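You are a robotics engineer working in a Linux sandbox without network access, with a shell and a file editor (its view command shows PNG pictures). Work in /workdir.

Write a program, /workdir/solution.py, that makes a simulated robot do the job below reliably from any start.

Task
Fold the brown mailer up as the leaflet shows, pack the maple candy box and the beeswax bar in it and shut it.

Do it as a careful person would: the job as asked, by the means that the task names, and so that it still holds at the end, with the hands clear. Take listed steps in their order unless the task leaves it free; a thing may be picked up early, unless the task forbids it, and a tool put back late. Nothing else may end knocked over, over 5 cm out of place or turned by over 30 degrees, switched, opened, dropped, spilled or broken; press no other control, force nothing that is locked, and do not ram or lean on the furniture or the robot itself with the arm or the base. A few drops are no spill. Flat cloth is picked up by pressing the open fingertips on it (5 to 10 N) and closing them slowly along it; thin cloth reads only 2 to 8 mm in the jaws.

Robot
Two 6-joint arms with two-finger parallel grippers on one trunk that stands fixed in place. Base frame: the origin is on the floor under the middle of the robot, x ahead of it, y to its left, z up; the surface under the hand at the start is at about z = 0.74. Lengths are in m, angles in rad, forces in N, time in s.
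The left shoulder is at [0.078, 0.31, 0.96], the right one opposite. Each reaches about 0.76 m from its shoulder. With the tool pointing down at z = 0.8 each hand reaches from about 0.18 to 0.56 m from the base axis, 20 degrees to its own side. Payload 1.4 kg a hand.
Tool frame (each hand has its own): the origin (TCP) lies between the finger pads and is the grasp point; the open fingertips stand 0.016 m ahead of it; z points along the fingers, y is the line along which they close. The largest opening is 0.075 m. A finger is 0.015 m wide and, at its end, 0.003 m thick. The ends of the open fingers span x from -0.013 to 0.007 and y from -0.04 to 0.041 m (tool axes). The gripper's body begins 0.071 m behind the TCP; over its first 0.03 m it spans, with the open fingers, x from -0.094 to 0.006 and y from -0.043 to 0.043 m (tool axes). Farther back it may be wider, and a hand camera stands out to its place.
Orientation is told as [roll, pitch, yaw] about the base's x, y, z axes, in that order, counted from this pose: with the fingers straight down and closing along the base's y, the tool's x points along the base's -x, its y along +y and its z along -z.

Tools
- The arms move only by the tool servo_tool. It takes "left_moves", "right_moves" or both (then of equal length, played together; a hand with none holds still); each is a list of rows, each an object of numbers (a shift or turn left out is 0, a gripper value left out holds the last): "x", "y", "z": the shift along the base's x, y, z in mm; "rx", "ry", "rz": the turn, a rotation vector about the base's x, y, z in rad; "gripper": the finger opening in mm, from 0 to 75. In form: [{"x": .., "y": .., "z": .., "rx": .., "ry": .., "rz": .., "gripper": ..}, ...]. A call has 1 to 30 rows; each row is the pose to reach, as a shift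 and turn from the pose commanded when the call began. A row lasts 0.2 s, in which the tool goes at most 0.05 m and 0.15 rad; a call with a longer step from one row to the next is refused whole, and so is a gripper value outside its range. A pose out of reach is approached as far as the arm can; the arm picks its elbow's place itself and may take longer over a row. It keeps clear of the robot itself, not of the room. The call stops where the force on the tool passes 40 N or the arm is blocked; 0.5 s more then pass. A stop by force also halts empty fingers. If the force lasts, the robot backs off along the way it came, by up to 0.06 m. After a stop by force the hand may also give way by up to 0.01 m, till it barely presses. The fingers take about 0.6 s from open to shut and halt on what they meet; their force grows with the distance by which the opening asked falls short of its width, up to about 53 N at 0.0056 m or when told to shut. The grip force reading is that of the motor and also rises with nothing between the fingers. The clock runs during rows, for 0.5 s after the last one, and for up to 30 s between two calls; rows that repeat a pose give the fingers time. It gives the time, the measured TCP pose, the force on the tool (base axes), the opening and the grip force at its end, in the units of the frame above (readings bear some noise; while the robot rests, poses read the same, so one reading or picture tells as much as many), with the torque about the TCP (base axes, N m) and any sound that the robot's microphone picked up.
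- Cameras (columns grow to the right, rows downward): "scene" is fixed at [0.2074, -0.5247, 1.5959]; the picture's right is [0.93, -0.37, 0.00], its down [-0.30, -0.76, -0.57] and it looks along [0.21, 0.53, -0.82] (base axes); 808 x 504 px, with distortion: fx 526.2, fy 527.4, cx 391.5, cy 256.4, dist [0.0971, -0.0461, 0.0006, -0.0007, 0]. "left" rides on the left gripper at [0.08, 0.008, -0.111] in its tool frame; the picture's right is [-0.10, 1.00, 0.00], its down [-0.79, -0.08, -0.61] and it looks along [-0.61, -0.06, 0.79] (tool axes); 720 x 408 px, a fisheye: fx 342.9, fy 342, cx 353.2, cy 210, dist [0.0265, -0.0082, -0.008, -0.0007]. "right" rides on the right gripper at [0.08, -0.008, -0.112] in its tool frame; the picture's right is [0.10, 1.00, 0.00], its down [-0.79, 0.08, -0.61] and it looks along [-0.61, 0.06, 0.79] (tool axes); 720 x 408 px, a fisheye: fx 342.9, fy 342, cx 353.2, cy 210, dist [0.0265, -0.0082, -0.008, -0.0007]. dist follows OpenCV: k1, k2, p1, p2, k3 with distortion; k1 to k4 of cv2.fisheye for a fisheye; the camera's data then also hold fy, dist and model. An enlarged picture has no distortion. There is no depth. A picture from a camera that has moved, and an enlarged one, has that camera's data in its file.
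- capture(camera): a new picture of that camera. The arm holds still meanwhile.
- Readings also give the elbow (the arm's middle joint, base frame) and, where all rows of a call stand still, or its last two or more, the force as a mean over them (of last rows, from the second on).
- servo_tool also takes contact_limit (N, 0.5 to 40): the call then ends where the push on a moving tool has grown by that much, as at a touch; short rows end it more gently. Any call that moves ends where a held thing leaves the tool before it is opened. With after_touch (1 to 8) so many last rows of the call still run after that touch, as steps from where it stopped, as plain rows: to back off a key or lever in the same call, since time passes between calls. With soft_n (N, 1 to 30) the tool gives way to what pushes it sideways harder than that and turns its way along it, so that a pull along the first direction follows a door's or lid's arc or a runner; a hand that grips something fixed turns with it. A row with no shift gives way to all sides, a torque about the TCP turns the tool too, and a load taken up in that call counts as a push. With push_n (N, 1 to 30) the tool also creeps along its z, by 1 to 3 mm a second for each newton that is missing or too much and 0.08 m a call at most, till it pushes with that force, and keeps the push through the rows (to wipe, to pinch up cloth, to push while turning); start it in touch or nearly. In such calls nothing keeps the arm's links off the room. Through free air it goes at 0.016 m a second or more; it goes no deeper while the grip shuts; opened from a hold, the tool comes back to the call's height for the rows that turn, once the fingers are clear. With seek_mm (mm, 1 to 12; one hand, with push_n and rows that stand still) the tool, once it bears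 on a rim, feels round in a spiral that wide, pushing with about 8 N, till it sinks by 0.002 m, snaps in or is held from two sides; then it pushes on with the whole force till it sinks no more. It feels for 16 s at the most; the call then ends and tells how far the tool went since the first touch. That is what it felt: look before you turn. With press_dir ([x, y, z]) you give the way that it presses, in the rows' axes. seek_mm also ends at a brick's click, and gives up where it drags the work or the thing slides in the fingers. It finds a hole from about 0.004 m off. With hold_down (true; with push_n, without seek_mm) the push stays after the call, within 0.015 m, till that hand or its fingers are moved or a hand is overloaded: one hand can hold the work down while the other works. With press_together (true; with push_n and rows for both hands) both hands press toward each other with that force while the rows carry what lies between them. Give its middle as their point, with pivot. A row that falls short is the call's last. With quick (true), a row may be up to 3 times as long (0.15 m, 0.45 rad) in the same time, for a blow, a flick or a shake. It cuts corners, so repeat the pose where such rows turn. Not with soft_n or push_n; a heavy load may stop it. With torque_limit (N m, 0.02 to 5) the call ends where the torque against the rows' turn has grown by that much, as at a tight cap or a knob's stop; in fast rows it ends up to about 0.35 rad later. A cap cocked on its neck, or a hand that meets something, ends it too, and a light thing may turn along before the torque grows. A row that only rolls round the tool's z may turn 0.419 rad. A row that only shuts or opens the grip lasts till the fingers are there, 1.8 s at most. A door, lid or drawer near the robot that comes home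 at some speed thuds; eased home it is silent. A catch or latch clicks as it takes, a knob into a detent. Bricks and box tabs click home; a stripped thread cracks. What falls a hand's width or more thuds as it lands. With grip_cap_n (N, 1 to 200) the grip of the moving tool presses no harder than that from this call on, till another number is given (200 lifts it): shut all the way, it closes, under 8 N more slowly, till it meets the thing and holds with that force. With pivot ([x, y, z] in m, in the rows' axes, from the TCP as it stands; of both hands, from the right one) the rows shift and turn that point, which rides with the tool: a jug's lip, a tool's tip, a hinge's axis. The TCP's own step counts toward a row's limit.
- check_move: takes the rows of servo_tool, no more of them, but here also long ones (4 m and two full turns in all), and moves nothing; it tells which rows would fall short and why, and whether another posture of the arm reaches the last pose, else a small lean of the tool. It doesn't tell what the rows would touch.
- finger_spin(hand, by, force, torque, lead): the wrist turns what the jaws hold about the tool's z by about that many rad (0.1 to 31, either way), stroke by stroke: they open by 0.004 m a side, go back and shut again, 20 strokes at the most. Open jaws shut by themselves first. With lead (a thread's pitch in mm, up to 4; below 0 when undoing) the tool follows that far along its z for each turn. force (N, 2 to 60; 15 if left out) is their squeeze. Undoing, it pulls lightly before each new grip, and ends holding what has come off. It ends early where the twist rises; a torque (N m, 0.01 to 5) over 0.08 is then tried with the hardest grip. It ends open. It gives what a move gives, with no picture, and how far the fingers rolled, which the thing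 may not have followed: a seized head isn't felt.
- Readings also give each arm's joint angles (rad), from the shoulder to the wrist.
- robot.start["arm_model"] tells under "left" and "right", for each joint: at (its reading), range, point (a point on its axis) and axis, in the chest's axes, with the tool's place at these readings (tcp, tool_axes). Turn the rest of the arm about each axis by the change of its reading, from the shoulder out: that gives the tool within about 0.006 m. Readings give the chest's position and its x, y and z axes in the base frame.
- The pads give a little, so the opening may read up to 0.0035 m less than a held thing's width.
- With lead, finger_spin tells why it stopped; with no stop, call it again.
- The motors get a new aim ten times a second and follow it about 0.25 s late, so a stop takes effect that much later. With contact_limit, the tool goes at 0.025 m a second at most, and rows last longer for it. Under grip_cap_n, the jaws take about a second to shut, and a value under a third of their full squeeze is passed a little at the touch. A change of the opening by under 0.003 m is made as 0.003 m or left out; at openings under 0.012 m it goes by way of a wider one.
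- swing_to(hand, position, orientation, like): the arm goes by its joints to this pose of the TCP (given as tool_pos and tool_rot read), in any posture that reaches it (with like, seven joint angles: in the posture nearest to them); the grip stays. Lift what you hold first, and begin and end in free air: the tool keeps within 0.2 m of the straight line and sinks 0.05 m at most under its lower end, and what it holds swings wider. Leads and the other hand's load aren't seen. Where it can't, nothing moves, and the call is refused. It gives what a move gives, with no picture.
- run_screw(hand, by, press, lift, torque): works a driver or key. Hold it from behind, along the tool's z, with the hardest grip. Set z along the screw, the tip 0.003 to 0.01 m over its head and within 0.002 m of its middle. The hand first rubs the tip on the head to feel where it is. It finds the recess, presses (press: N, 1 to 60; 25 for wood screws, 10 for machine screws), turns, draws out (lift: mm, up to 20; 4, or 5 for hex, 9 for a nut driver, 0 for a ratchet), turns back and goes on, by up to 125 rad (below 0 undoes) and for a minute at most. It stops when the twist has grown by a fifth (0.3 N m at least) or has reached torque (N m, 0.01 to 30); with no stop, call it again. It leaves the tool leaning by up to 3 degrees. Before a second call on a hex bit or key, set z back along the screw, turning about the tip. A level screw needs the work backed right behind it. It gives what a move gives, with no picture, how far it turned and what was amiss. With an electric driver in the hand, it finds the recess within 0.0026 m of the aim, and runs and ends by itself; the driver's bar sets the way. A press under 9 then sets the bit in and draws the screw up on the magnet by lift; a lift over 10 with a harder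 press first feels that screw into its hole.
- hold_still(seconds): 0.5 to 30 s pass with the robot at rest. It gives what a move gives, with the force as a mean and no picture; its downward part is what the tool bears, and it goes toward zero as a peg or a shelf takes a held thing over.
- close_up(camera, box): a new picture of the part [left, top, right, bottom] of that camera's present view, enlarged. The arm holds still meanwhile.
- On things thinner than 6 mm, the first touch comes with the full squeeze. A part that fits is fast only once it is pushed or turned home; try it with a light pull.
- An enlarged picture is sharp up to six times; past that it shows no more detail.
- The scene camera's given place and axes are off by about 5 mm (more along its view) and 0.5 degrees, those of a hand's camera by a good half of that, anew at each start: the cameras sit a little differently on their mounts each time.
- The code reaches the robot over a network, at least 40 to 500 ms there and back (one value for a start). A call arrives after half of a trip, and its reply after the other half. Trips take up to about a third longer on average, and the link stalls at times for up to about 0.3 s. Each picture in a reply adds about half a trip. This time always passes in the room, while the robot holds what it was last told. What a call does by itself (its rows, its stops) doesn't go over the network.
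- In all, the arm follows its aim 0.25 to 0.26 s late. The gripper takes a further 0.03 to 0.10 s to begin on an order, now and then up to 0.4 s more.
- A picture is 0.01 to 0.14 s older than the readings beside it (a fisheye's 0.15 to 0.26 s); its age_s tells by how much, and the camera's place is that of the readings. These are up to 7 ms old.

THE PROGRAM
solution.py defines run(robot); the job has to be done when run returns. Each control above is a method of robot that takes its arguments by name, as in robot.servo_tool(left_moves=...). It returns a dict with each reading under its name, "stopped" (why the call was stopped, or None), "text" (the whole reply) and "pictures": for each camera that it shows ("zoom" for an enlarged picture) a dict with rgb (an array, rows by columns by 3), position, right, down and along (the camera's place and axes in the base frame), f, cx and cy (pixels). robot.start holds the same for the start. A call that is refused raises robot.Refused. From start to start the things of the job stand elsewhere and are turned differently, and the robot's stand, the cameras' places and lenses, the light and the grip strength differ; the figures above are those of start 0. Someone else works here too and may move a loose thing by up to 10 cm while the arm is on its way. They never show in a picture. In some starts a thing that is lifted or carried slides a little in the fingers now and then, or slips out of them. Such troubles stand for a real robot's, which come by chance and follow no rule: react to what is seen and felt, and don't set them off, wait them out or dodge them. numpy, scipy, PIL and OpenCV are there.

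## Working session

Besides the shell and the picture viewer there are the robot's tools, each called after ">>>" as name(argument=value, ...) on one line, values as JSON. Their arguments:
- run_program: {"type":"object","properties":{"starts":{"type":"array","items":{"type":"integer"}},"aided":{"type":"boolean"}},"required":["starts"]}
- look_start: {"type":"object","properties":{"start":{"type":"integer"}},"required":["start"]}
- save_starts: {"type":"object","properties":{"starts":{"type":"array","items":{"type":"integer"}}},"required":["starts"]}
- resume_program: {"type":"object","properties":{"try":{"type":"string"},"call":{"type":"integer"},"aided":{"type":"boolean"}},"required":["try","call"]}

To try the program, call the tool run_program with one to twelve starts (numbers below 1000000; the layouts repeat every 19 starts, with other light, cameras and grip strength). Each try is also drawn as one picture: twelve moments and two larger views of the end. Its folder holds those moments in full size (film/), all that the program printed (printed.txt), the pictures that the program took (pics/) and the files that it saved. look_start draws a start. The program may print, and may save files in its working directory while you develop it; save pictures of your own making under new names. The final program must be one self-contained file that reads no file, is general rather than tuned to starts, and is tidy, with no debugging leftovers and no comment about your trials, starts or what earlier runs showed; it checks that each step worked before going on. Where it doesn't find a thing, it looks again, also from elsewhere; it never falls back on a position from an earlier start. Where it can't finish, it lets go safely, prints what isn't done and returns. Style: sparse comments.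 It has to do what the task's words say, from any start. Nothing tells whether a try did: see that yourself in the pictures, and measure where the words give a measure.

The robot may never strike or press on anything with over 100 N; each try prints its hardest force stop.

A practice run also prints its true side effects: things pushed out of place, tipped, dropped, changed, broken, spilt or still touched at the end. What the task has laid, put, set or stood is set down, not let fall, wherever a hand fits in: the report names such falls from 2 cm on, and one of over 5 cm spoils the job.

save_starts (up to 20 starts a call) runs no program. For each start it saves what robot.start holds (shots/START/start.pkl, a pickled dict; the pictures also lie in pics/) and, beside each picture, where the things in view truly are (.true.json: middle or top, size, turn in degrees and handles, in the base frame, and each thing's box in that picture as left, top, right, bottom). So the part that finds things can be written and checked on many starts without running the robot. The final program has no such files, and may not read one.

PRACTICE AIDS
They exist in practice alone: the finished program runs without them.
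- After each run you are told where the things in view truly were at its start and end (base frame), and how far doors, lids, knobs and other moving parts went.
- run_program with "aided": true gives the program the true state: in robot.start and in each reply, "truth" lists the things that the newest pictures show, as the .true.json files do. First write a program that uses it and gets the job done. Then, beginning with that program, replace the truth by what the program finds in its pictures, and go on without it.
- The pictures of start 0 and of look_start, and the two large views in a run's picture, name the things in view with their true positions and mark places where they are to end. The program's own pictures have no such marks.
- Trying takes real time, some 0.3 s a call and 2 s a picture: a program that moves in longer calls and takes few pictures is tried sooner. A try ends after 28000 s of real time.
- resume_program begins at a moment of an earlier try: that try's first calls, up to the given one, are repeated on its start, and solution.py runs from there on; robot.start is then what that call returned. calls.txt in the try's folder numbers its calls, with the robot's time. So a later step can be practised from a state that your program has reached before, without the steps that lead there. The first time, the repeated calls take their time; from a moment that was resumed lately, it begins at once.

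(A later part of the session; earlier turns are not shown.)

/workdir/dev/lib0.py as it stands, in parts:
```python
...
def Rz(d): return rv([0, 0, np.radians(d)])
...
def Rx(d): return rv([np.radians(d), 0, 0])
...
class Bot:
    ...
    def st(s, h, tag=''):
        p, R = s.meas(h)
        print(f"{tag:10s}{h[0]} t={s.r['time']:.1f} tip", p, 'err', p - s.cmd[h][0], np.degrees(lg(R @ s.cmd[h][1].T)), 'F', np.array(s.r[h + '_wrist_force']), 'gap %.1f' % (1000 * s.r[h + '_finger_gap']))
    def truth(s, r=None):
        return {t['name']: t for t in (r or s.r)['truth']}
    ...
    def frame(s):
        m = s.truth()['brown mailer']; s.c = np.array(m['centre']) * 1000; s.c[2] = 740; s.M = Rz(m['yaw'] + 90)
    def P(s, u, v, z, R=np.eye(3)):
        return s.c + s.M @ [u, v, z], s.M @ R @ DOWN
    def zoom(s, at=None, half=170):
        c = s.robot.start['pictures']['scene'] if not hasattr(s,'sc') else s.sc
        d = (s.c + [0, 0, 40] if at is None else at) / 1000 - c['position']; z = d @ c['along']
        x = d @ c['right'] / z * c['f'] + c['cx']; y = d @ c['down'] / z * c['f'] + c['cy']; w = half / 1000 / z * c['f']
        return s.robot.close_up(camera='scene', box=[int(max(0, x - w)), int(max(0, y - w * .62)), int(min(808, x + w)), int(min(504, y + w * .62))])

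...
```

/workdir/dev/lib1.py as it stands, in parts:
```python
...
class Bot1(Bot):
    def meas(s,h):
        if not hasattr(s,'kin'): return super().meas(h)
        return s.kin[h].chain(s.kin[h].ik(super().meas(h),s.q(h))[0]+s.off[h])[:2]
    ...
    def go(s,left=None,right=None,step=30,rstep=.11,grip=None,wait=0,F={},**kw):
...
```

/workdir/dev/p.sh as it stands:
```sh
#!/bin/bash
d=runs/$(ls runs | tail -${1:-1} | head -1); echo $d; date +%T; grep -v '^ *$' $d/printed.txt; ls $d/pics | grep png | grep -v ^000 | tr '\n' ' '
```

>>> run_program(starts=[4], aided=true)

```text
start 4: the program ran to its end; ended at 90 s after 32 calls; force stops 0; side effects: gift box is still touched; picture: runs/014_start4/film.png
truly, at the start (base frame, m): brown mailer middle [0.419, 0.02, 0.741], turned -72.0 degrees; maple candy box middle [0.542, 0.26, 0.749], turned -105.0 degrees; brown mailer inside top [0.423, 0.021, 0.743], turned -72.0 degrees; beeswax bar middle [0.485, -0.336, 0.748], turned 107.0 degrees; brown mailer right front ear middle [0.372, -0.109, 0.741], turned to -0.0 degrees (shut 90.0, open 0.0); brown mailer front wall middle [0.338, -0.006, 0.741], turned to 0.0 degrees (shut 90.0, open 0.0); brown mailer right outer wall middle [0.455, -0.094, 0.741], turned to -0.0 degrees (shut 90.0, open 0.0); brown mailer right wall top middle [0.466, -0.128, 0.741], turned to 0.0 degrees (shut 90.0, open 0.0); brown mailer right inner wall middle [0.476, -0.16, 0.741], turned to 0.0 degrees (shut 90.0, open 0.0); brown mailer left front ear middle [0.306, 0.098, 0.741], turned to -0.0 degrees (shut 90.0, open 0.0); brown mailer right back ear middle [0.532, -0.058, 0.741], turned to 0.0 degrees (shut 90.0, open 0.0); brown mailer back wall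 middle [0.5, 0.046, 0.741], turned to -0.0 degrees (shut 90.0, open 0.0); brown mailer left outer wall middle [0.382, 0.134, 0.741], turned to -0.0 degrees (shut 90.0, open 0.0); brown mailer left inner wall middle [0.361, 0.2, 0.741], turned to 0.0 degrees (shut 90.0, open 0.0); brown mailer left wall top middle [0.372, 0.167, 0.741], turned to 0.0 degrees (shut 90.0, open 0.0); brown mailer right lid wing middle [0.611, -0.024, 0.741], turned to 0.0 degrees (shut 90.0, open 0.0)
truly, at the end (base frame, m): brown mailer middle [0.419, 0.02, 0.741], turned -72.0 degrees; maple candy box middle [0.542, 0.26, 0.749], turned -105.0 degrees; brown mailer inside top [0.422, 0.021, 0.743], turned -72.0 degrees; beeswax bar middle [0.485, -0.336, 0.748], turned 107.0 degrees; brown mailer right inner wall middle [0.476, -0.16, 0.742], turned to -0.0 degrees (shut 90.0, open 0.0); brown mailer right wall top middle [0.466, -0.128, 0.742], turned to 0.0 degrees (shut 90.0, open 0.0); brown mailer back wall middle [0.5, 0.046, 0.741], turned to 0.0 degrees (shut 90.0, open 0.0); brown mailer right outer wall middle [0.455, -0.094, 0.742], turned to 0.0 degrees (shut 90.0, open 0.0); brown mailer front wall middle [0.338, -0.006, 0.741], turned to 0.0 degrees (shut 90.0, open 0.0); brown mailer left outer wall middle [0.382, 0.134, 0.741], turned to 0.0 degrees (shut 90.0, open 0.0); brown mailer right back ear middle [0.532, -0.058, 0.741], turned to 0.0 degrees (shut 90.0, open 0.0); brown mailer left back ear middle [0.466, 0.149, 0.741], turned to 0.0 degrees (shut 90.0, open 0.0); brown mailer left front ear middle [0.306, 0.098, 0.741], turned to 0.0 degrees (shut 90.0, open 0.0); brown mailer right front ear middle [0.372, -0.109, 0.741], turned to 0.0 degrees (shut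 90.0, open 0.0); brown mailer left wall top middle [0.372, 0.167, 0.741], turned to -0.0 degrees (shut 90.0, open 0.0); brown mailer lid middle [0.58, 0.071, 0.741], turned to -0.0 degrees (shut 90.0, open 0.0)
truly, parts that move: brown mailer right front ear turns from 90 (shut) to 0 (open) degrees: -0 at the start, -0 to -0 on the way, 0 at the end; brown mailer front wall turns from 90 (shut) to 0 (open) degrees: 0 at the start, 0 to 0 on the way, 0 at the end; brown mailer right outer wall turns from 90 (shut) to 0 (open) degrees: -0 at the start, -0 to 3.3 on the way, 0 at the end; brown mailer right wall top turns from 90 (shut) to 0 (open) degrees: 0 at the start, 0 to 2.7 on the way, 0 at the end; brown mailer right inner wall turns from 90 (shut) to 0 (open) degrees: 0 at the start, 0 to 2.4 on the way, -0 at the end; brown mailer left front ear turns from 90 (shut) to 0 (open) degrees: -0 at the start, -0 to -0 on the way, 0 at the end; brown mailer right back ear turns from 90 (shut) to 0 (open) degrees: 0 at the start, 0 to 0 on the way, 0 at the end; brown mailer back wall turns from 90 (shut) to 0 (open) degrees: -0 at the start, -0 to -0 on the way, 0 at the end
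```

```bash
cd /workdir; dev/p.sh
```

```text
runs/014_start4
08:55:49
          l t=8.4 tip [406.1  32.5 736. ] err [ -9.8   3.  -10. ] [ 0.6  1.9 -0.1] F [ 3.1  0.2 22.7] gap 69.7
touch [  -1.  -218.7   -0.2] [ 3.  -4.8  1.6] [0.0, -0.0, -0.0] [0.419, 0.02, 0.741] -72.0 0
lift 5 [  -2.4 -218.8   12.3] [-3.4 -2.5 -0.3] [3.3, 2.7, 2.4] [0.419, 0.02, 0.741] -72.0 0
lift 10 [  -2.2 -215.1   24.4] [-2.5  0.6  0.6] [0.0, 0.6, 0.7] [0.419, 0.02, 0.741] -72.0 0
lift 15 [  -2.2 -195.9   38. ] [-3.3  1.4  0.8] [0.0, 0.2, 0.4] [0.419, 0.02, 0.741] -72.0 0
lift 20 [  -2.9 -195.3   47.2] [-4.1  1.9 -0.9] [0.0, 0.2, 0.4] [0.419, 0.02, 0.741] -72.0 0
   ik right 1.701838850218465
lift 30 [  -0.6 -191.6   62.3] [-3.7  2.4 -0.1] [0.0, 0.2, 0.4] [0.419, 0.02, 0.741] -72.0 0
rel [   0.2 -236.1    7.5] [-3.   0.1  1.6] [-0.0, 0.0, -0.0] [0.419, 0.02, 0.741] -72.0 0
later [  -1.1 -237.4    7.1] [-3.7  0.7  1. ] [-0.0, 0.0, -0.0] [0.419, 0.02, 0.741] -72.0 0
   ik right 27.317535231527057
   ik right 19.130600083739406
   ik right 10.9006892523515
   ik right 1.5713220812301827
under [   0.9 -218.8    2.4] [ 2.5 -6.9  1.1] [0.0, 0.0, -0.0] [0.419, 0.02, 0.741] -72.0 0
at 45 [  -1.2 -167.8   74.1] [ 3.3 -1.3 -1.1] [0.0, 0.0, -0.0] [0.419, 0.02, 0.741] -72.0 0
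released [  -2.1 -199.6   27.1] [-4.   2.7  0.7] [0.0, 0.0, -0.0] [0.419, 0.02, 0.741] -72.0 0
later [   0.7 -199.8   30.6] [-4.5  1.1  0.3] [0.0, 0.0, -0.0] [0.419, 0.02, 0.741] -72.0 0
at 70 [  -2.  -126.2  101.2] [ 4.  -0.4  0.8] [0.0, 0.0, -0.0] [0.419, 0.02, 0.741] -72.0 0
released [  -0.4 -201.    16.9] [-4.3  1.2 -0.2] [0.0, 0.0, -0.0] [0.419, 0.02, 0.741] -72.0 0
later [   4.1 -202.4   15.9] [-1.7  1.5  0.5] [0.0, 0.0, -0.0] [0.419, 0.02, 0.741] -72.0 0
at 90 [ -1.1 -88.2 107.5] [ 2.8 -1.3 -0.6] [0.0, 0.0, None] [0.419, 0.02, 0.741] -72.0 0
released [   3.7 -202.6   13.3] [-3.5  1.5 -0.4] [0.0, 0.0, -0.0] [0.419, 0.02, 0.741] -72.0 0
later [   4.6 -203.    13.4] [-2.8  1.4  0.9] [0.0, 0.0, -0.0] [0.419, 0.02, 0.741] -72.0 0
at 110 [ -2.7 -55.7  99.6] [ 3.8 -1.   0.8] [0.0, 0.0, None] [0.419, 0.02, 0.741] -72.0 0
released [  -2.2 -202.    19.2] [-3.9  1.6  0.3] [0.0, 0.0, -0.0] [0.419, 0.02, 0.741] -72.0 0
later [  -1.3 -202.6   18.5] [-2.6  1.1  0.6] [0.0, 0.0, -0.0] [0.419, 0.02, 0.741] -72.0 0
later [  -1.3 -202.6   18.5] [-4.9  1.6  0. ] [0.0, 0.0, -0.0] [0.419, 0.02, 0.741] -72.0 0
015_right.png 036_zoom.png 037_right.png 038_left.png 
```

```bash
cd /workdir; cat > dev/e9.py <<'E'
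def main(robot,b):
    b.frame(); P=b.P
    RL=Rx(-40)@Rz(-90)
    gap=60
    def Q(v,z,t,F=0,Fz=0):
        R=Rx(t); o=R@[0,gap/2,0]
        return P(o[0],v+o[1],z+o[2],R)+(b.M@[0,F,Fz],)
    def rep(tag):
        p,R=b.meas('right'); T=b.truth(); m=T.get('brown mailer',{}); print(tag,b.r['time'],b.M.T@(p-R[:,1]*gap/2-b.c),b.M.T@b.r['right_wrist_force'],[T.get('brown mailer right '+k,{}).get('now') for k in ('outer wall','wall top','inner wall')],m.get('centre'),m.get('yaw'),m.get('tilt'))
        return sum(T.get('brown mailer right '+k,{}).get('now',0) for k in ('outer wall','wall top','inner wall'))
    b.go(left=P(0,10,100,RL),right=Q(-235,60,20),grip={'left':70,'right':gap})
    b.go(left=P(0,10,6,RL),step=12)
    b.go(left=P(0,10,6,RL),F={'left':[0,0,-26]}); b.st('left')
    def E(a,N,t,T=.5):
        c,s=np.cos(np.radians(a)),np.sin(np.radians(a))
        return Q(-154-65*c,65*s,t,N*c+T*s,-N*s+T*c)
    for t,N,a in ((10,8,12),(-5,8,12),(25,8,12),(10,12,12),(10,8,25),(0,8,45),(0,8,70)):
        print('---',t,N,a)
        b.go(right=Q(-234,20,t)); b.go(right=[Q(-228,0,t,0,-1),Q(-219,0,t,N,-1)],step=4); rep('touch')
        b.go(right=[E(a*k/4,N,t) for k in range(1,5)],step=8); x=rep('lift')
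        for k in range(5):
            if x<3: break
            b.r=robot.hold_still(seconds=1+k); x=rep('wait')
        b.go(right=[E(a,0,t,0),Q(-234,25,t)]); rep('rel')
    b.r=robot.hold_still(seconds=10); rep('later')
E
cat dev/lib0.py dev/lib1.py dev/e9.py > solution.py
```

```text
(no output)
```

>>> run_program(starts=[4], aided=true)

```text
start 4: the program ran to its end; ended at 105 s after 42 calls; force stops 0; side effects: gift box is still touched; picture: runs/015_start4/film.png
truly, at the start (base frame, m): brown mailer middle [0.419, 0.02, 0.741], turned -72.0 degrees; maple candy box middle [0.542, 0.26, 0.749], turned -105.0 degrees; brown mailer inside top [0.423, 0.021, 0.743], turned -72.0 degrees; beeswax bar middle [0.485, -0.336, 0.748], turned 107.0 degrees; brown mailer right front ear middle [0.372, -0.109, 0.741], turned to -0.0 degrees (shut 90.0, open 0.0); brown mailer front wall middle [0.338, -0.006, 0.741], turned to 0.0 degrees (shut 90.0, open 0.0); brown mailer right outer wall middle [0.455, -0.094, 0.741], turned to -0.0 degrees (shut 90.0, open 0.0); brown mailer right wall top middle [0.466, -0.128, 0.741], turned to 0.0 degrees (shut 90.0, open 0.0); brown mailer right inner wall middle [0.476, -0.16, 0.741], turned to 0.0 degrees (shut 90.0, open 0.0); brown mailer left front ear middle [0.306, 0.098, 0.741], turned to -0.0 degrees (shut 90.0, open 0.0); brown mailer right back ear middle [0.532, -0.058, 0.741], turned to 0.0 degrees (shut 90.0, open 0.0); brown mailer back wall middle [0.5, 0.046, 0.741], turned to -0.0 degrees (shut 90.0, open 0.0); brown mailer left outer wall middle [0.382, 0.134, 0.741], turned to -0.0 degrees (shut 90.0, open 0.0); brown mailer left inner wall middle [0.361, 0.2, 0.741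], turned to 0.0 degrees (shut 90.0, open 0.0); brown mailer left wall top middle [0.372, 0.167, 0.741], turned to 0.0 degrees (shut 90.0, open 0.0); brown mailer right lid wing middle [0.611, -0.024, 0.741], turned to 0.0 degrees (shut 90.0, open 0.0)
truly, at the end (base frame, m): brown mailer middle [0.417, 0.023, 0.741], turned -72.0 degrees; maple candy box middle [0.542, 0.26, 0.749], turned -105.0 degrees; brown mailer inside top [0.421, 0.025, 0.743], turned -72.0 degrees; beeswax bar middle [0.485, -0.336, 0.748], turned 107.0 degrees; brown mailer right inner wall middle [0.475, -0.157, 0.743], turned to 1.1 degrees (shut 90.0, open 0.0); brown mailer right wall top middle [0.464, -0.124, 0.742], turned to 1.1 degrees (shut 90.0, open 0.0); brown mailer back wall middle [0.499, 0.05, 0.742], turned to 0.0 degrees (shut 90.0, open 0.0); brown mailer front wall middle [0.336, -0.003, 0.742], turned to 0.0 degrees (shut 90.0, open 0.0); brown mailer right outer wall middle [0.454, -0.091, 0.741], turned to -0.0 degrees (shut 90.0, open 0.0); brown mailer left outer wall middle [0.38, 0.138, 0.742], turned to 0.0 degrees (shut 90.0, open 0.0); brown mailer left back ear middle [0.464, 0.153, 0.742], turned to 0.0 degrees (shut 90.0, open 0.0); brown mailer right back ear middle [0.53, -0.054, 0.742], turned to 0.0 degrees (shut 90.0, open 0.0); brown mailer left front ear middle [0.304, 0.101, 0.742], turned to 0.0 degrees (shut 90.0, open 0.0); brown mailer right front ear middle [0.37, -0.106, 0.742], turned to 0.0 degrees (shut 90.0, open 0.0); brown mailer left wall top middle [0.37, 0.171, 0.742], turned to 0.0 degrees (shut 90.0, open 0.0); brown mailer lid middle [0.578, 0.075, 0.742], turned to -0.0 degrees (shut 90.0, open 0.0)
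truly, parts that move: brown mailer right front ear turns from 90 (shut) to 0 (open) degrees: -0 at the start, -0 to -0 on the way, 0 at the end; brown mailer front wall turns from 90 (shut) to 0 (open) degrees: 0 at the start, 0 to 0 on the way, 0 at the end; brown mailer right outer wall turns from 90 (shut) to 0 (open) degrees: -0 at the start, -0 to 2.3 on the way, -0 at the end; brown mailer right wall top turns from 90 (shut) to 0 (open) degrees: 0 at the start, -0.1 to 8.5 on the way, 1.1 at the end; brown mailer right inner wall turns from 90 (shut) to 0 (open) degrees: 0 at the start, 0 to 8.4 on the way, 1.1 at the end; brown mailer left front ear turns from 90 (shut) to 0 (open) degrees: -0 at the start, -0 to -0 on the way, 0 at the end; brown mailer right back ear turns from 90 (shut) to 0 (open) degrees: 0 at the start, 0 to 0 on the way, 0 at the end; brown mailer back wall turns from 90 (shut) to 0 (open) degrees: -0 at the start, -0 to -0 on the way, 0 at the end
```

```bash
cd /workdir; dev/p.sh
```

```text
runs/015_start4
08:59:03
          l t=8.7 tip [403.   33.5 731.3] err [-12.9   4.  -14.7] [ 0.9  2.6 -0.2] F [ 4.9 -0.5 25.4] gap 69.7
--- 10 8 12
touch 12.2 [  -1.2 -216.6   -0.2] [ 2.6 -8.2  2.7] [0.0, -0.0, -0.0] [0.419, 0.02, 0.741] -72.0 0
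lift 13.6 [  -2.5 -216.6    7.4] [ 0.1 -7.8 -1. ] [1.3, 1.8, 1.7] [0.419, 0.02, 0.741] -72.0 0
wait 15.2 [  -2.5 -216.6    7.5] [-0.1 -6.9 -0.3] [1.3, 1.8, 1.7] [0.419, 0.02, 0.741] -72.0 0
wait 17.9 [  -2.5 -216.6    7.5] [ 0.9 -8.3 -0.6] [1.3, 1.8, 1.7] [0.419, 0.02, 0.741] -72.0 0
wait 21.5 [  -2.5 -216.6    7.5] [ 0.5 -7.3 -0.9] [1.3, 1.8, 1.7] [0.419, 0.02, 0.741] -72.0 0
wait 26.1 [  -2.6 -216.5    7.5] [ 0.3 -8.  -0.2] [1.3, 1.8, 1.7] [0.419, 0.02, 0.741] -72.0 0
wait 31.7 [  -2.6 -216.4    7.5] [-0.1 -7.8 -0.1] [1.3, 1.8, 1.7] [0.419, 0.02, 0.741] -72.0 0
rel 33.1 [  -3.1 -234.5   19.9] [-0.2 -0.2 -0.5] [0.4, 1.2, 1.2] [0.419, 0.02, 0.741] -72.0 0
--- -5 8 12
touch 37.0 [  -0.4 -180.5    0.1] [-2.  -4.   4.5] [-0.0, 0.0, -0.0] [0.419, 0.02, 0.741] -72.0 0
lift 38.4 [  -3.1 -175.3    2.4] [-0.  -0.7 -1.3] [0.0, -0.0, 0.0] [0.419, 0.02, 0.741] -72.0 0
rel 39.8 [   1.1 -235.9   26.3] [ 2.4 -1.2 -1.7] [0.0, -0.0, 0.0] [0.419, 0.02, 0.741] -72.0 0
--- 25 8 12
touch 43.8 [   0.6 -175.8    8.2] [ 2.2 -0.4  0.2] [0.0, -0.0, 0.0] [0.419, 0.02, 0.741] -72.0 0
lift 45.3 [  -9.7 -171.4   13.2] [ 0.1 -0.1  0.1] [0.0, -0.0, 0.0] [0.419, 0.02, 0.741] -72.0 0
rel 46.7 [  -7.3 -231.4   16.4] [-0.9  0.8  0. ] [0.0, -0.0, 0.0] [0.419, 0.02, 0.741] -72.0 0
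--- 10 12 12
touch 50.7 [  -1.3 -214.5   -1.1] [  3.3 -11.7   1.8] [0.0, -0.0, 0.0] [0.418, 0.02, 0.741] -72.0 0
lift 52.2 [  -2.8 -214.2    5.3] [  0.7 -11.9  -0.3] [2.3, -0.0, 0.0] [0.418, 0.02, 0.741] -72.0 0
rel 54.1 [  -2.5 -235.9   23.2] [ 2.2  0.3 -1. ] [0.3, 1.0, 1.1] [0.418, 0.02, 0.741] -72.0 0
--- 10 8 25
touch 57.3 [  -2.3 -215.8   -1. ] [ 3.  -9.3  2.3] [0.3, 1.0, 1.1] [0.418, 0.02, 0.741] -72.0 0
lift 58.7 [  -3.  -213.3   18.3] [ 0.6 -7.  -0.4] [2.0, 7.9, 7.8] [0.418, 0.02, 0.741] -72.0 0
wait 60.3 [  -3.  -213.2   18.6] [ 1.3 -7.5  0.2] [1.6, 8.5, 8.4] [0.418, 0.02, 0.741] -72.0 0
wait 62.9 [  -3.  -213.1   18.6] [ 0.7 -7.3 -1. ] [1.6, 8.5, 8.4] [0.418, 0.02, 0.741] -72.0 0
wait 66.5 [  -3.  -213.1   18.6] [ 0.3 -8.8  0.3] [1.6, 8.5, 8.4] [0.418, 0.02, 0.741] -72.0 0
wait 71.2 [  -3.1 -213.1   18.6] [ 0.8 -7.   0.3] [1.6, 8.5, 8.4] [0.418, 0.02, 0.741] -72.0 0
wait 76.8 [  -3.1 -213.    18.6] [ 0.8 -8.  -0.6] [1.6, 8.5, 8.4] [0.418, 0.02, 0.741] -72.0 0
rel 78.5 [   0.4 -235.    25.9] [-2.6  0.6  0.1] [0.0, 0.3, 0.5] [0.418, 0.021, 0.741] -72.0 0
--- 0 8 45
touch 82.0 [  -1.4 -215.1   -0.7] [-0.5 -7.8  5.6] [-0.0, 0.0, 0.4] [0.418, 0.022, 0.741] -72.0 0
lift 84.3 [  -8.9 -165.8   23.5] [ 0.9  0.  -2.3] [0.0, -0.1, 0.1] [0.418, 0.022, 0.741] -72.0 0
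rel 86.1 [  -1.3 -236.6   24.3] [-2.7 -0.2  1.1] [0.0, -0.1, 0.1] [0.418, 0.022, 0.741] -72.0 0
--- 0 8 70
touch 89.3 [  -0.7 -213.2   -0.9] [ 0.2 -8.9  7.2] [-0.0, -0.0, 0.5] [0.417, 0.023, 0.741] -72.0 0
lift 92.3 [ -10.3 -161.2   33.3] [-0.7 -0.4 -1.2] [-0.0, 1.1, 1.2] [0.417, 0.023, 0.741] -72.0 0
rel 94.2 [  -3.5 -236.8   25.6] [ 0.6 -0.3  0.3] [-0.0, 1.1, 1.2] [0.417, 0.023, 0.741] -72.0 0
later 104.8 [  -1.7 -237.6   25.1] [-1.2  0.6  1. ] [-0.0, 1.1, 1.1] [0.417, 0.023, 0.741] -72.0 0
```

```bash
cd /workdir; python3 - <<'E'
s=open('dev/e9.py').read()
i=s.index("    for t,N,a in")
s=s[:i]+'''    for t,N,a in ((25,7,35),(15,7,50),(15,7,80)):
        print('---',t,N,a)
        b.go(right=Q(-234,20,t)); b.go(right=[Q(-228,0,t,0,-1),Q(-214,0,t,0,-1),Q(-219,0,t,N,-1)],step=4); rep('touch')
        for k in range(1,5):
            b.go(right=[E(a*(k-.5)/4,N,t),E(a*k/4,N,t)],step=5); x=rep('lift')
        b.go(right=[E(a*k/8,N,t,0) for k in range(7,2,-1)],step=5); rep('back')
        b.go(right=[E(a*3/8,0,t,0),Q(-234,35,t)]); x=rep('rel')
        if x>12: break
    b.r=robot.hold_still(seconds=10); rep('later')
    b.go(right=[Q(-234,8,35),Q(-230,2,35,0,-1),Q(-210,3,35,0,0)],step=5); rep('under')
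    def A(a,r=50): return Q(-154-r*np.cos(np.radians(a)),r*np.sin(np.radians(a)),35)
    for a in (45,70,90,120,150):
        b.go(right=[A(x) for x in range(15,a+1,5)]); rep(f'at {a}')
        if a==120: b.zoom(); robot.capture(camera='right'); robot.capture(camera='left')
        b.go(right=[A(x) for x in range(a,5,-10)]); rep('released')
        b.r=robot.hold_still(seconds=3); rep('later')
    b.r=robot.hold_still(seconds=20); rep('later')
'''
open('dev/e9.py','w').write(s)
E
cat dev/lib0.py dev/lib1.py dev/e9.py > solution.py
```

```text
(no output)
```

>>> run_program(starts=[4], aided=true)

```text
start 4: the program ran to its end; ended at 136 s after 48 calls; force stops 0; side effects: gift box is still touched; picture: runs/016_start4/film.png
truly, at the start (base frame, m): brown mailer middle [0.419, 0.02, 0.741], turned -72.0 degrees; maple candy box middle [0.542, 0.26, 0.749], turned -105.0 degrees; brown mailer inside top [0.423, 0.021, 0.743], turned -72.0 degrees; beeswax bar middle [0.485, -0.336, 0.748], turned 107.0 degrees; brown mailer right front ear middle [0.372, -0.109, 0.741], turned to -0.0 degrees (shut 90.0, open 0.0); brown mailer front wall middle [0.338, -0.006, 0.741], turned to 0.0 degrees (shut 90.0, open 0.0); brown mailer right outer wall middle [0.455, -0.094, 0.741], turned to -0.0 degrees (shut 90.0, open 0.0); brown mailer right wall top middle [0.466, -0.128, 0.741], turned to 0.0 degrees (shut 90.0, open 0.0); brown mailer right inner wall middle [0.476, -0.16, 0.741], turned to 0.0 degrees (shut 90.0, open 0.0); brown mailer left front ear middle [0.306, 0.098, 0.741], turned to -0.0 degrees (shut 90.0, open 0.0); brown mailer right back ear middle [0.532, -0.058, 0.741], turned to 0.0 degrees (shut 90.0, open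 0.0); brown mailer back wall middle [0.5, 0.046, 0.741], turned to -0.0 degrees (shut 90.0, open 0.0); brown mailer left outer wall middle [0.382, 0.134, 0.741], turned to -0.0 degrees (shut 90.0, open 0.0); brown mailer left inner wall middle [0.361, 0.2, 0.741], turned to 0.0 degrees (shut 90.0, open 0.0); brown mailer left wall top middle [0.372, 0.167, 0.741], turned to 0.0 degrees (shut 90.0, open 0.0); brown mailer right lid wing middle [0.611, -0.024, 0.741], turned to 0.0 degrees (shut 90.0, open 0.0)
truly, at the end (base frame, m): brown mailer middle [0.418, 0.02, 0.741], turned -72.0 degrees; maple candy box middle [0.542, 0.26, 0.749], turned -105.0 degrees; brown mailer inside top [0.422, 0.021, 0.743], turned -72.0 degrees; beeswax bar middle [0.485, -0.336, 0.748], turned 107.0 degrees; brown mailer right inner wall middle [0.473, -0.152, 0.78], turned to 6.5 degrees (shut 90.0, open 0.0); brown mailer right wall top middle [0.464, -0.124, 0.763], turned to 4.1 degrees (shut 90.0, open 0.0); brown mailer right outer wall middle [0.454, -0.092, 0.752], turned to 19.0 degrees (shut 90.0, open 0.0); brown mailer back wall middle [0.5, 0.046, 0.741], turned to 0.0 degrees (shut 90.0, open 0.0); brown mailer front wall middle [0.337, -0.006, 0.741], turned to 0.0 degrees (shut 90.0, open 0.0); brown mailer left outer wall middle [0.382, 0.135, 0.741], turned to 0.0 degrees (shut 90.0, open 0.0); brown mailer right back ear middle [0.531, -0.058, 0.741], turned to 0.0 degrees (shut 90.0, open 0.0); brown mailer left back ear middle [0.465, 0.149, 0.741], turned to 0.0 degrees (shut 90.0, open 0.0); brown mailer right front ear middle [0.371, -0.109, 0.741], turned to 0.0 degrees (shut 90.0, open 0.0); brown mailer left front ear middle [0.305, 0.098, 0.741],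 turned to 0.0 degrees (shut 90.0, open 0.0); brown mailer left wall top middle [0.371, 0.168, 0.741], turned to -0.0 degrees (shut 90.0, open 0.0); brown mailer lid middle [0.58, 0.072, 0.741], turned to -0.0 degrees (shut 90.0, open 0.0)
truly, parts that move: brown mailer right front ear turns from 90 (shut) to 0 (open) degrees: -0 at the start, -0 to -0 on the way, 0 at the end; brown mailer front wall turns from 90 (shut) to 0 (open) degrees: 0 at the start, 0 to 0 on the way, 0 at the end; brown mailer right outer wall turns from 90 (shut) to 0 (open) degrees: -0 at the start, -0 to 39.8 on the way, 19 at the end; brown mailer right wall top turns from 90 (shut) to 0 (open) degrees: 0 at the start, 0 to 16.1 on the way, 4.1 at the end; brown mailer right inner wall turns from 90 (shut) to 0 (open) degrees: 0 at the start, 0 to 19.2 on the way, 6.5 at the end; brown mailer left front ear turns from 90 (shut) to 0 (open) degrees: -0 at the start, -0 to -0 on the way, 0 at the end; brown mailer right back ear turns from 90 (shut) to 0 (open) degrees: 0 at the start, 0 to 0 on the way, 0 at the end; brown mailer back wall turns from 90 (shut) to 0 (open) degrees: -0 at the start, -0 to -0 on the way, 0 at the end
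```

```bash
cd /workdir; dev/p.sh
```

```text
runs/016_start4
09:03:09
          l t=8.7 tip [403.2  33.7 731.2] err [-12.7   4.2 -14.8] [ 0.8  2.6 -0.1] F [ 3.8 -0.9 24.2] gap 69.7
--- 25 7 35
touch 13.0 [  -1.3 -218.    -0.6] [-1.4 -5.   3. ] [0.0, -0.0, -0.0] [0.419, 0.02, 0.741] -72.0 0
lift 14.0 [  -0.9 -218.     2. ] [ 1.  -5.1 -1.3] [0.4, -0.0, -0.0] [0.419, 0.02, 0.741] -72.0 0
lift 15.0 [  -0.8 -216.8   10.9] [ 0.8 -6.7 -0.9] [1.5, 2.9, 2.8] [0.419, 0.02, 0.741] -72.0 0
lift 16.1 [  -1.4 -202.3   22.4] [ 1.9 -1.5 -0.5] [0.0, -0.0, 0.1] [0.419, 0.02, 0.741] -72.0 0
lift 17.1 [  -7.2 -174.6   27.7] [ 2.  -0.3 -0.6] [0.0, -0.0, 0.1] [0.419, 0.02, 0.741] -72.0 0
back 18.7 [  -7.2 -182.4   16.5] [-0.5  0.7 -0.4] [0.0, -0.0, 0.1] [0.419, 0.02, 0.741] -72.0 0
rel 20.4 [   1.6 -235.7   33.4] [ 1.  -0.6 -0.9] [0.0, -0.0, 0.1] [0.419, 0.02, 0.741] -72.0 0
--- 15 7 50
touch 24.6 [  -1.  -217.9   -0.9] [-0.9 -4.6  0.4] [0.0, -0.0, 0.0] [0.419, 0.02, 0.741] -72.0 0
lift 26.0 [  -0.6 -217.3    5.6] [ 0.7 -6.5 -1.8] [1.8, 0.6, 0.4] [0.419, 0.02, 0.741] -72.0 0
lift 27.4 [  -0.6 -215.4   18.7] [ 1.5 -6.5  0.1] [1.9, 6.5, 6.3] [0.419, 0.02, 0.741] -72.0 0
lift 28.9 [  -0.4 -212.6   27.3] [ 0.1 -6.5  1.1] [1.7, 10.7, 10.6] [0.419, 0.02, 0.741] -72.0 0
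lift 30.3 [  -0.4 -206.2   36.9] [ 0.  -6.   1.2] [-0.0, 16.1, 19.2] [0.419, 0.02, 0.741] -72.0 0
back 32.9 [   0.1 -215.2   19.2] [ 0.6 -5.8  2.5] [-0.0, 7.9, 11.7] [0.419, 0.02, 0.741] -72.0 0
rel 34.3 [   2.1 -238.2   32.7] [ 1.2 -0.3 -0.5] [0.3, 2.9, 6.0] [0.419, 0.02, 0.741] -72.0 0
--- 15 7 80
touch 38.3 [  -1.8 -217.9   -1.2] [-1.3 -5.6  1.6] [-0.0, 3.0, 6.3] [0.419, 0.02, 0.741] -72.0 0
lift 40.2 [  -4.3 -197.9   16.4] [ 0.2 -2.6 -1.5] [7.9, 13.0, 16.0] [0.419, 0.02, 0.741] -72.0 0
lift 42.0 [  -7.  -184.    27.2] [-0.5 -1.3 -0.8] [15.6, 15.2, 17.6] [0.419, 0.02, 0.741] -72.0 0
lift 43.8 [  -6.4 -177.3   37.9] [ 1.5 -1.5 -0.3] [21.7, 15.2, 17.6] [0.419, 0.02, 0.741] -72.0 0
lift 45.6 [  -8.3 -169.1   40.6] [ 1.2 -1.4 -0.6] [28.0, 14.7, 16.8] [0.419, 0.02, 0.741] -72.0 0
back 49.3 [  -5.5 -184.1   25.2] [ 0.2 -0.5  1.9] [23.3, 10.2, 12.3] [0.419, 0.02, 0.741] -72.0 0
rel 50.7 [  -0.3 -234.5   33. ] [-2.5  0.4  0.1] [11.2, 4.0, 6.4] [0.419, 0.02, 0.741] -72.0 0
later 61.3 [  -2.8 -235.3   33.4] [-2.   0.6 -0.2] [11.2, 4.0, 6.4] [0.419, 0.02, 0.741] -72.0 0
under 64.1 [  -0.1 -210.5    1.8] [ 2.2 -1.4 -1. ] [11.2, 4.0, 6.4] [0.419, 0.02, 0.741] -72.0 0
at 45 66.2 [  -5.4 -191.9   30.3] [ 4.2 -2.2 -1.5] [18.0, 5.9, 8.0] [0.419, 0.02, 0.741] -72.0 0
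released 67.6 [   4.7 -203.2   18.2] [-1.1  1.   0. ] [13.2, 4.8, 7.1] [0.419, 0.02, 0.741] -72.0 0
later 71.2 [   5.6 -203.4   17.9] [-1.1  1.3 -0.2] [13.1, 4.7, 7.1] [0.418, 0.02, 0.741] -72.0 0
at 70 74.2 [  -1.3 -174.    39.7] [ 3.5 -2.2 -0.4] [24.3, 8.9, 10.8] [0.418, 0.02, 0.741] -72.0 0
released 76.3 [   2.4 -203.3   10.9] [-1.5  0.8  1.6] [11.5, 4.1, 6.5] [0.418, 0.02, 0.741] -72.0 0
later 79.9 [   4.7 -203.9   10.2] [-1.4  0.9 -0.1] [11.5, 4.1, 6.5] [0.418, 0.02, 0.741] -72.0 0
at 90 83.7 [  -1.3 -158.5   42.6] [ 3.5 -2.1 -0.6] [28.9, 10.6, 12.4] [0.418, 0.02, 0.741] -72.0 0
released 86.1 [  -0.2 -203.     8.7] [-3.6  1.4  0.5] [12.2, 4.1, 6.5] [0.418, 0.02, 0.741] -72.0 0
later 89.7 [   0.6 -203.5    8.8] [-3.5  1.1  1.4] [12.2, 4.1, 6.5] [0.418, 0.02, 0.741] -72.0 0
at 120 94.8 [  -1.9 -137.    36. ] [ 2.6 -2.   0.3] [39.8, 6.8, 7.6] [0.418, 0.02, 0.741] -72.0 0
released 98.4 [   0.8 -202.5    8.7] [-2.3  0.1  0.4] [17.3, 4.1, 6.5] [0.418, 0.02, 0.741] -72.0 0
later 102.0 [   4.  -203.2    7.9] [ 0.4 -0.   0.3] [17.3, 4.1, 6.5] [0.418, 0.02, 0.741] -72.0 0
at 150 108.2 [  -1.4 -134.2   28.3] [ 0.8 -7.   4.9] [37.8, 8.4, 9.3] [0.418, 0.02, 0.741] -72.0 0
released 111.9 [   0.4 -204.4    8.8] [-2.5  0.7  1.3] [19.0, 4.1, 6.5] [0.418, 0.02, 0.741] -72.0 0
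later 115.5 [   1.4 -204.7    8.6] [-2.6  0.8  1.9] [19.0, 4.1, 6.5] [0.418, 0.02, 0.741] -72.0 0
later 136.1 [   1.4 -204.7    8.6] [-2.4  0.6  1. ] [19.0, 4.1, 6.5] [0.418, 0.02, 0.741] -72.0 0
054_zoom.png 055_right.png 056_left.png 
```

```bash
cd /workdir; python3 - <<'E'
s=open('dev/e9.py').read()
i=s.index("    for t,N,a in")
s=s[:i].replace('P(0,10,','P(0,75,')+'''    for t,N,a in ((15,7,50),(12,8,50),(12,9,50)):
        b.go(right=Q(-234,20,t)); b.go(right=[Q(-228,0,t,0,-1),Q(-214,0,t,0,-1),Q(-219,0,t,N,-1)],step=4)
        b.go(right=[E(a*k/8,N,t) for k in range(1,9)],step=8); rep('lift')
        b.go(right=[E(a*3/8,N,t,0),E(a*3/8,0,t,0),Q(-234,35,t)]); x=rep('rel')
        if x>5: break
    b.go(right=[Q(-234,8,25),Q(-230,1,25,0,-1),Q(-210,2,25,0,0)],step=5); rep('under')
    def A(a,r=112): return Q(-90-r*np.cos(np.radians(a)),r*np.sin(np.radians(a)),np.interp(a,[20,60,100,140],[30,45,45,45]))
    for a,w in ((50,0),(70,0),(70,10),(90,0),(90,10),(110,0),(130,0),(130,10),(150,0)):
        b.go(right=[A(x) for x in range(15,a+1,5)]); rep(f'at {a}')
        if w: b.r=robot.hold_still(seconds=w); rep('held')
        if a==110: b.zoom(); robot.capture(camera='right'); robot.capture(camera='left')
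        b.go(right=[A(x,np.interp(x,[a-40,a-20],[150,112])) for x in range(a,a-50,-10)]); rep('released')
        b.r=robot.hold_still(seconds=3); rep('later')
        b.go(right=[A(x,160) for x in range(a-40,9,-10)]+[A(10)])
    b.r=robot.hold_still(seconds=20); rep('later')
'''
open('dev/e9.py','w').write(s)
E
cat dev/lib0.py dev/lib1.py dev/e9.py > solution.py
```

```text
(no output)
```

>>> run_program(starts=[4], aided=true)

```text
start 4: the program ran to its end; ended at 188 s after 55 calls; force stops 0; side effects: gift box is still touched; picture: runs/017_start4/film.png
truly, at the start (base frame, m): brown mailer middle [0.419, 0.02, 0.741], turned -72.0 degrees; maple candy box middle [0.542, 0.26, 0.749], turned -105.0 degrees; brown mailer inside top [0.423, 0.021, 0.743], turned -72.0 degrees; beeswax bar middle [0.485, -0.336, 0.748], turned 107.0 degrees; brown mailer right front ear middle [0.372, -0.109, 0.741], turned to -0.0 degrees (shut 90.0, open 0.0); brown mailer front wall middle [0.338, -0.006, 0.741], turned to 0.0 degrees (shut 90.0, open 0.0); brown mailer right outer wall middle [0.455, -0.094, 0.741], turned to -0.0 degrees (shut 90.0, open 0.0); brown mailer right wall top middle [0.466, -0.128, 0.741], turned to 0.0 degrees (shut 90.0, open 0.0); brown mailer right inner wall middle [0.476, -0.16, 0.741], turned to 0.0 degrees (shut 90.0, open 0.0); brown mailer left front ear middle [0.306, 0.098, 0.741], turned to -0.0 degrees (shut 90.0, open 0.0); brown mailer right back ear middle [0.532, -0.058, 0.741], turned to 0.0 degrees (shut 90.0, open 0.0); brown mailer back wall middle [0.5, 0.046, 0.741], turned to -0.0 degrees (shut 90.0, open 0.0); brown mailer left outer wall middle [0.382, 0.134, 0.741], turned to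 -0.0 degrees (shut 90.0, open 0.0); brown mailer left inner wall middle [0.361, 0.2, 0.741], turned to 0.0 degrees (shut 90.0, open 0.0); brown mailer left wall top middle [0.372, 0.167, 0.741], turned to 0.0 degrees (shut 90.0, open 0.0); brown mailer right lid wing middle [0.611, -0.024, 0.741], turned to 0.0 degrees (shut 90.0, open 0.0)
truly, at the end (base frame, m): brown mailer middle [0.418, 0.02, 0.741], turned -72.0 degrees; maple candy box middle [0.542, 0.26, 0.749], turned -105.0 degrees; brown mailer inside top [0.422, 0.021, 0.743], turned -72.0 degrees; beeswax bar middle [0.485, -0.336, 0.748], turned 107.0 degrees; brown mailer left outer wall middle [0.381, 0.134, 0.742], turned to 0.0 degrees (shut 90.0, open 0.0); brown mailer left wall top middle [0.37, 0.168, 0.742], turned to -0.0 degrees (shut 90.0, open 0.0); brown mailer right wall top middle [0.449, -0.077, 0.807], turned to 2.0 degrees (shut 90.0, open 0.0); brown mailer right outer wall middle [0.447, -0.07, 0.772], turned to 77.5 degrees (shut 90.0, open 0.0); brown mailer left back ear middle [0.465, 0.149, 0.741], turned to 0.0 degrees (shut 90.0, open 0.0); brown mailer right inner wall middle [0.451, -0.081, 0.841], turned to 4.8 degrees (shut 90.0, open 0.0); brown mailer left front ear middle [0.305, 0.098, 0.741], turned to 0.0 degrees (shut 90.0, open 0.0); brown mailer right back ear middle [0.531, -0.058, 0.742], turned to -0.0 degrees (shut 90.0, open 0.0); brown mailer left inner wall middle [0.36, 0.2, 0.742], turned to -0.0 degrees (shut 90.0, open 0.0); brown mailer back wall middle [0.5, 0.046, 0.741], turned to 0.0 degrees (shut 90.0, open 0.0); brown mailer right front ear middle [0.371, -0.109, 0.742], turned to -0.0 degrees (shut 90.0, open 0.0); brown mailer front wall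 middle [0.337, -0.006, 0.741], turned to 0.0 degrees (shut 90.0, open 0.0)
truly, parts that move: brown mailer right front ear turns from 90 (shut) to 0 (open) degrees: -0 at the start, -0 to -0 on the way, -0 at the end; brown mailer front wall turns from 90 (shut) to 0 (open) degrees: 0 at the start, 0 to 0 on the way, 0 at the end; brown mailer right outer wall turns from 90 (shut) to 0 (open) degrees: -0 at the start, -0 to 140.5 on the way, 77.5 at the end; brown mailer right wall top turns from 90 (shut) to 0 (open) degrees: 0 at the start, -0.3 to 15 on the way, 2 at the end; brown mailer right inner wall turns from 90 (shut) to 0 (open) degrees: 0 at the start, -0.1 to 17 on the way, 4.8 at the end; brown mailer left front ear turns from 90 (shut) to 0 (open) degrees: -0 at the start, -0 to -0 on the way, 0 at the end; brown mailer right back ear turns from 90 (shut) to 0 (open) degrees: 0 at the start, 0 to 0 on the way, -0 at the end; brown mailer back wall turns from 90 (shut) to 0 (open) degrees: -0 at the start, -0 to -0 on the way, 0 at the end
```

```bash
cd /workdir; dev/p.sh
```

```text
runs/017_start4
09:08:38
          l t=8.2 tip [383.2  95.  733.4] err [-12.7   3.6 -12.6] [ 0.8  2.6 -0. ] F [ 5.2  0.6 25. ] gap 69.7
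lift 14.9 [ -10.3 -173.    30.3] [ 1.1 -0.5 -1.4] [0.3, -0.3, -0.1] [0.419, 0.02, 0.741] -72.0 0
rel 16.9 [   5.4 -239.    35.8] [ 0.6 -0.3 -0.1] [0.3, -0.3, -0.1] [0.419, 0.02, 0.741] -72.0 0
lift 23.1 [  -1.5 -207.9   33.9] [ 0.2 -6.7  0. ] [-0.0, 15.0, 17.0] [0.419, 0.02, 0.741] -72.0 0
rel 25.0 [  -2.5 -238.4   29.3] [ 0.5 -1.  -0.9] [0.3, 1.2, 4.1] [0.419, 0.02, 0.741] -72.0 0
under 28.0 [   1.1 -220.1    0.1] [ 3.6 -3.7  0.7] [0.3, 1.2, 4.1] [0.419, 0.02, 0.741] -72.0 0
at 50 30.4 [  -0.7 -172.    77.3] [ 0.3 -1.7 -0.6] [33.2, 11.3, 12.9] [0.419, 0.02, 0.741] -72.0 0
released 32.5 [  -2.  -238.8   26.6] [-3.6  1.3  0. ] [13.0, 1.9, 4.6] [0.419, 0.02, 0.741] -72.0 0
later 36.1 [  -1.8 -239.1   26.6] [-3.   1.7  1. ] [13.0, 1.9, 4.6] [0.419, 0.02, 0.741] -72.0 0
at 70 40.3 [   0.9 -134.4   99.2] [ 3.1 -1.7  0.3] [59.9, 7.3, 9.0] [0.419, 0.02, 0.741] -72.0 0
released 42.2 [  -0.7 -216.5   75. ] [-3.3  0.4  0.2] [25.8, 1.7, 4.5] [0.419, 0.02, 0.741] -72.0 0
later 45.8 [  -1.1 -217.6   75. ] [-2.7  1.7 -0.6] [25.8, 1.7, 4.5] [0.419, 0.02, 0.741] -72.0 0
at 70 50.4 [  -1.  -134.    98.4] [ 4.2 -2.5 -0.3] [61.6, 5.2, 7.0] [0.419, 0.02, 0.741] -72.0 0
held 61.0 [  -0.9 -133.3   98.9] [ 3.2 -2.6  0.3] [61.9, 5.3, 7.1] [0.419, 0.02, 0.741] -72.0 0
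released 62.8 [  -0.6 -217.3   75. ] [-3.6  1.5  0.1] [33.0, 1.9, 4.7] [0.419, 0.02, 0.741] -72.0 0
later 66.4 [  -1.7 -218.2   74.7] [-1.7  1.1 -0.4] [33.0, 1.9, 4.7] [0.419, 0.02, 0.741] -72.0 0
at 90 71.9 [ -0.4 -95.  104.7] [ 2.8  0.  -0.3] [83.7, 4.9, 6.8] [0.418, 0.02, 0.741] -72.0 0
released 73.5 [   3.3 -187.3  116.1] [-3.3  0.2  0.6] [38.6, 1.8, 4.6] [0.418, 0.02, 0.741] -72.0 0
later 77.1 [  -0.3 -189.1  116.4] [-2.8  0.6  0.1] [38.6, 1.8, 4.6] [0.418, 0.02, 0.741] -72.0 0
   ik right 1.9572443600188763
at 90 83.0 [ -2.1 -93.3 106.3] [ 3.5 -1.2 -0.8] [85.1, 4.1, 6.0] [0.418, 0.02, 0.741] -72.0 0
held 93.6 [ -1.6 -93.1 106.4] [ 4.4 -1.3  0. ] [85.2, 4.1, 6.0] [0.418, 0.02, 0.741] -72.0 0
released 95.3 [   6.3 -186.1  117.9] [-3.1  1.2 -0.1] [47.2, 2.0, 4.7] [0.418, 0.02, 0.741] -72.0 0
later 98.8 [   2.3 -187.9  117.7] [-3.2  0.4 -0.6] [47.2, 2.0, 4.7] [0.418, 0.02, 0.741] -72.0 0
   ik right 1.9572443600192742
at 110 105.5 [ -2.3 -54.   99.3] [ 4.1 -1.1 -0.1] [107.5, 3.7, 5.7] [0.418, 0.02, 0.741] -72.0 0
released 107.8 [   1.1 -145.3  141.8] [-3.4  1.1 -0.5] [54.1, 1.9, 4.7] [0.418, 0.02, 0.741] -72.0 0
later 111.4 [  -1.9 -145.4  142.3] [-3.9  1.3 -0.7] [54.1, 1.9, 4.7] [0.418, 0.02, 0.741] -72.0 0
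   ik right 6.004616363451362
   ik right 1.9572443600191036
at 130 119.3 [ -3.  -20.4  84.4] [ 0.4 -0.9  1.3] [126.3, 3.9, 5.9] [0.418, 0.02, 0.741] -72.0 0
released 121.1 [  1.4 -91.6 149. ] [-2.6  1.4 -0.2] [63.0, 1.9, 4.7] [0.418, 0.02, 0.741] -72.0 0
later 124.7 [ -1.5 -91.7 149.4] [-3.2  0.2 -0.7] [62.6, 1.9, 4.7] [0.418, 0.02, 0.741] -72.0 0
   ik right 6.004616363451703
   ik right 1.9572443600188194
at 130 133.0 [ -0.7 -21.2  86. ] [-0.2  0.7  0.3] [125.7, 3.5, 5.6] [0.418, 0.02, 0.741] -72.0 0
held 143.8 [ -0.2 -20.9  86.1] [-0.6 -0.8  2.4] [125.7, 3.5, 5.6] [0.418, 0.02, 0.741] -72.0 0
released 145.6 [ -0.9 -91.2 144.2] [-1.5  0.8 -0.5] [73.6, 2.0, 4.8] [0.418, 0.02, 0.741] -72.0 0
later 149.2 [ -4.1 -91.5 144.7] [-2.5  1.2 -0.6] [72.9, 2.0, 4.8] [0.418, 0.02, 0.741] -72.0 0
   ik right 6.004616363451873
   ik right 1.9572443600181941
at 150 158.2 [-0.3  4.5 59.8] [ 0.2 -1.6  2.1] [140.5, 9.8, 10.9] [0.418, 0.02, 0.741] -72.0 0
released 160.2 [  0.5 -38.8 134.8] [-0.2  0.4 -2. ] [78.0, 2.0, 4.8] [0.418, 0.02, 0.741] -72.0 0
later 163.8 [ -0.2 -38.8 135. ] [ 0.3  0.1 -0.8] [77.5, 2.0, 4.8] [0.418, 0.02, 0.741] -72.0 0
   ik right 6.004616363451305
   ik right 1.9572443600193878
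later 187.7 [   0.  -198.7   13.3] [ 4.7 -1.3 -1.6] [77.5, 2.0, 4.8] [0.418, 0.02, 0.741] -72.0 0
051_zoom.png 052_right.png 053_left.png 
```

```bash
cd /workdir; python3 - <<'E'
s=open('dev/e9.py').read()
i=s.index("    for a,w in")
s=s[:i].replace("((15,7,50),(12,8,50),(12,9,50))","((12,8,55),(10,9,55),(12,9,50))")+'''    b.go(right=[A(x) for x in range(15,60,5)])
    a=100
    for w in (0,5,10,20,30,60,60):
        b.go(right=[A(x) for x in range(40,a+1,10)]); rep(f'at {a}')
        for k in range(0,w,30): b.r=robot.hold_still(seconds=min(30,w))
        b.go(right=[A(x) for x in range(a,39,-10)]); rep(f'released {w}')
    b.r=robot.hold_still(seconds=30); rep('later')
    b.go(right=[A(40,150),A(70,150),A(100,150),A(120,150),A(120,110)])
    def B(a,r=110): return Q(-90-r*np.cos(np.radians(a)),r*np.sin(np.radians(a))+3,0)
    for a in (50,30,15,3):
        b.go(right=[B(x) for x in list(range(110,a,-10))+[a]]); rep(f'down {a}')
        b.go(right=[B(x) for x in range(a,111,10)]); rep('released')
    print(time.time()-b.t0)
'''
open('dev/e9.py','w').write(s)
E
cat dev/lib0.py dev/lib1.py dev/e9.py > solution.py
```

```text
(no output)
```

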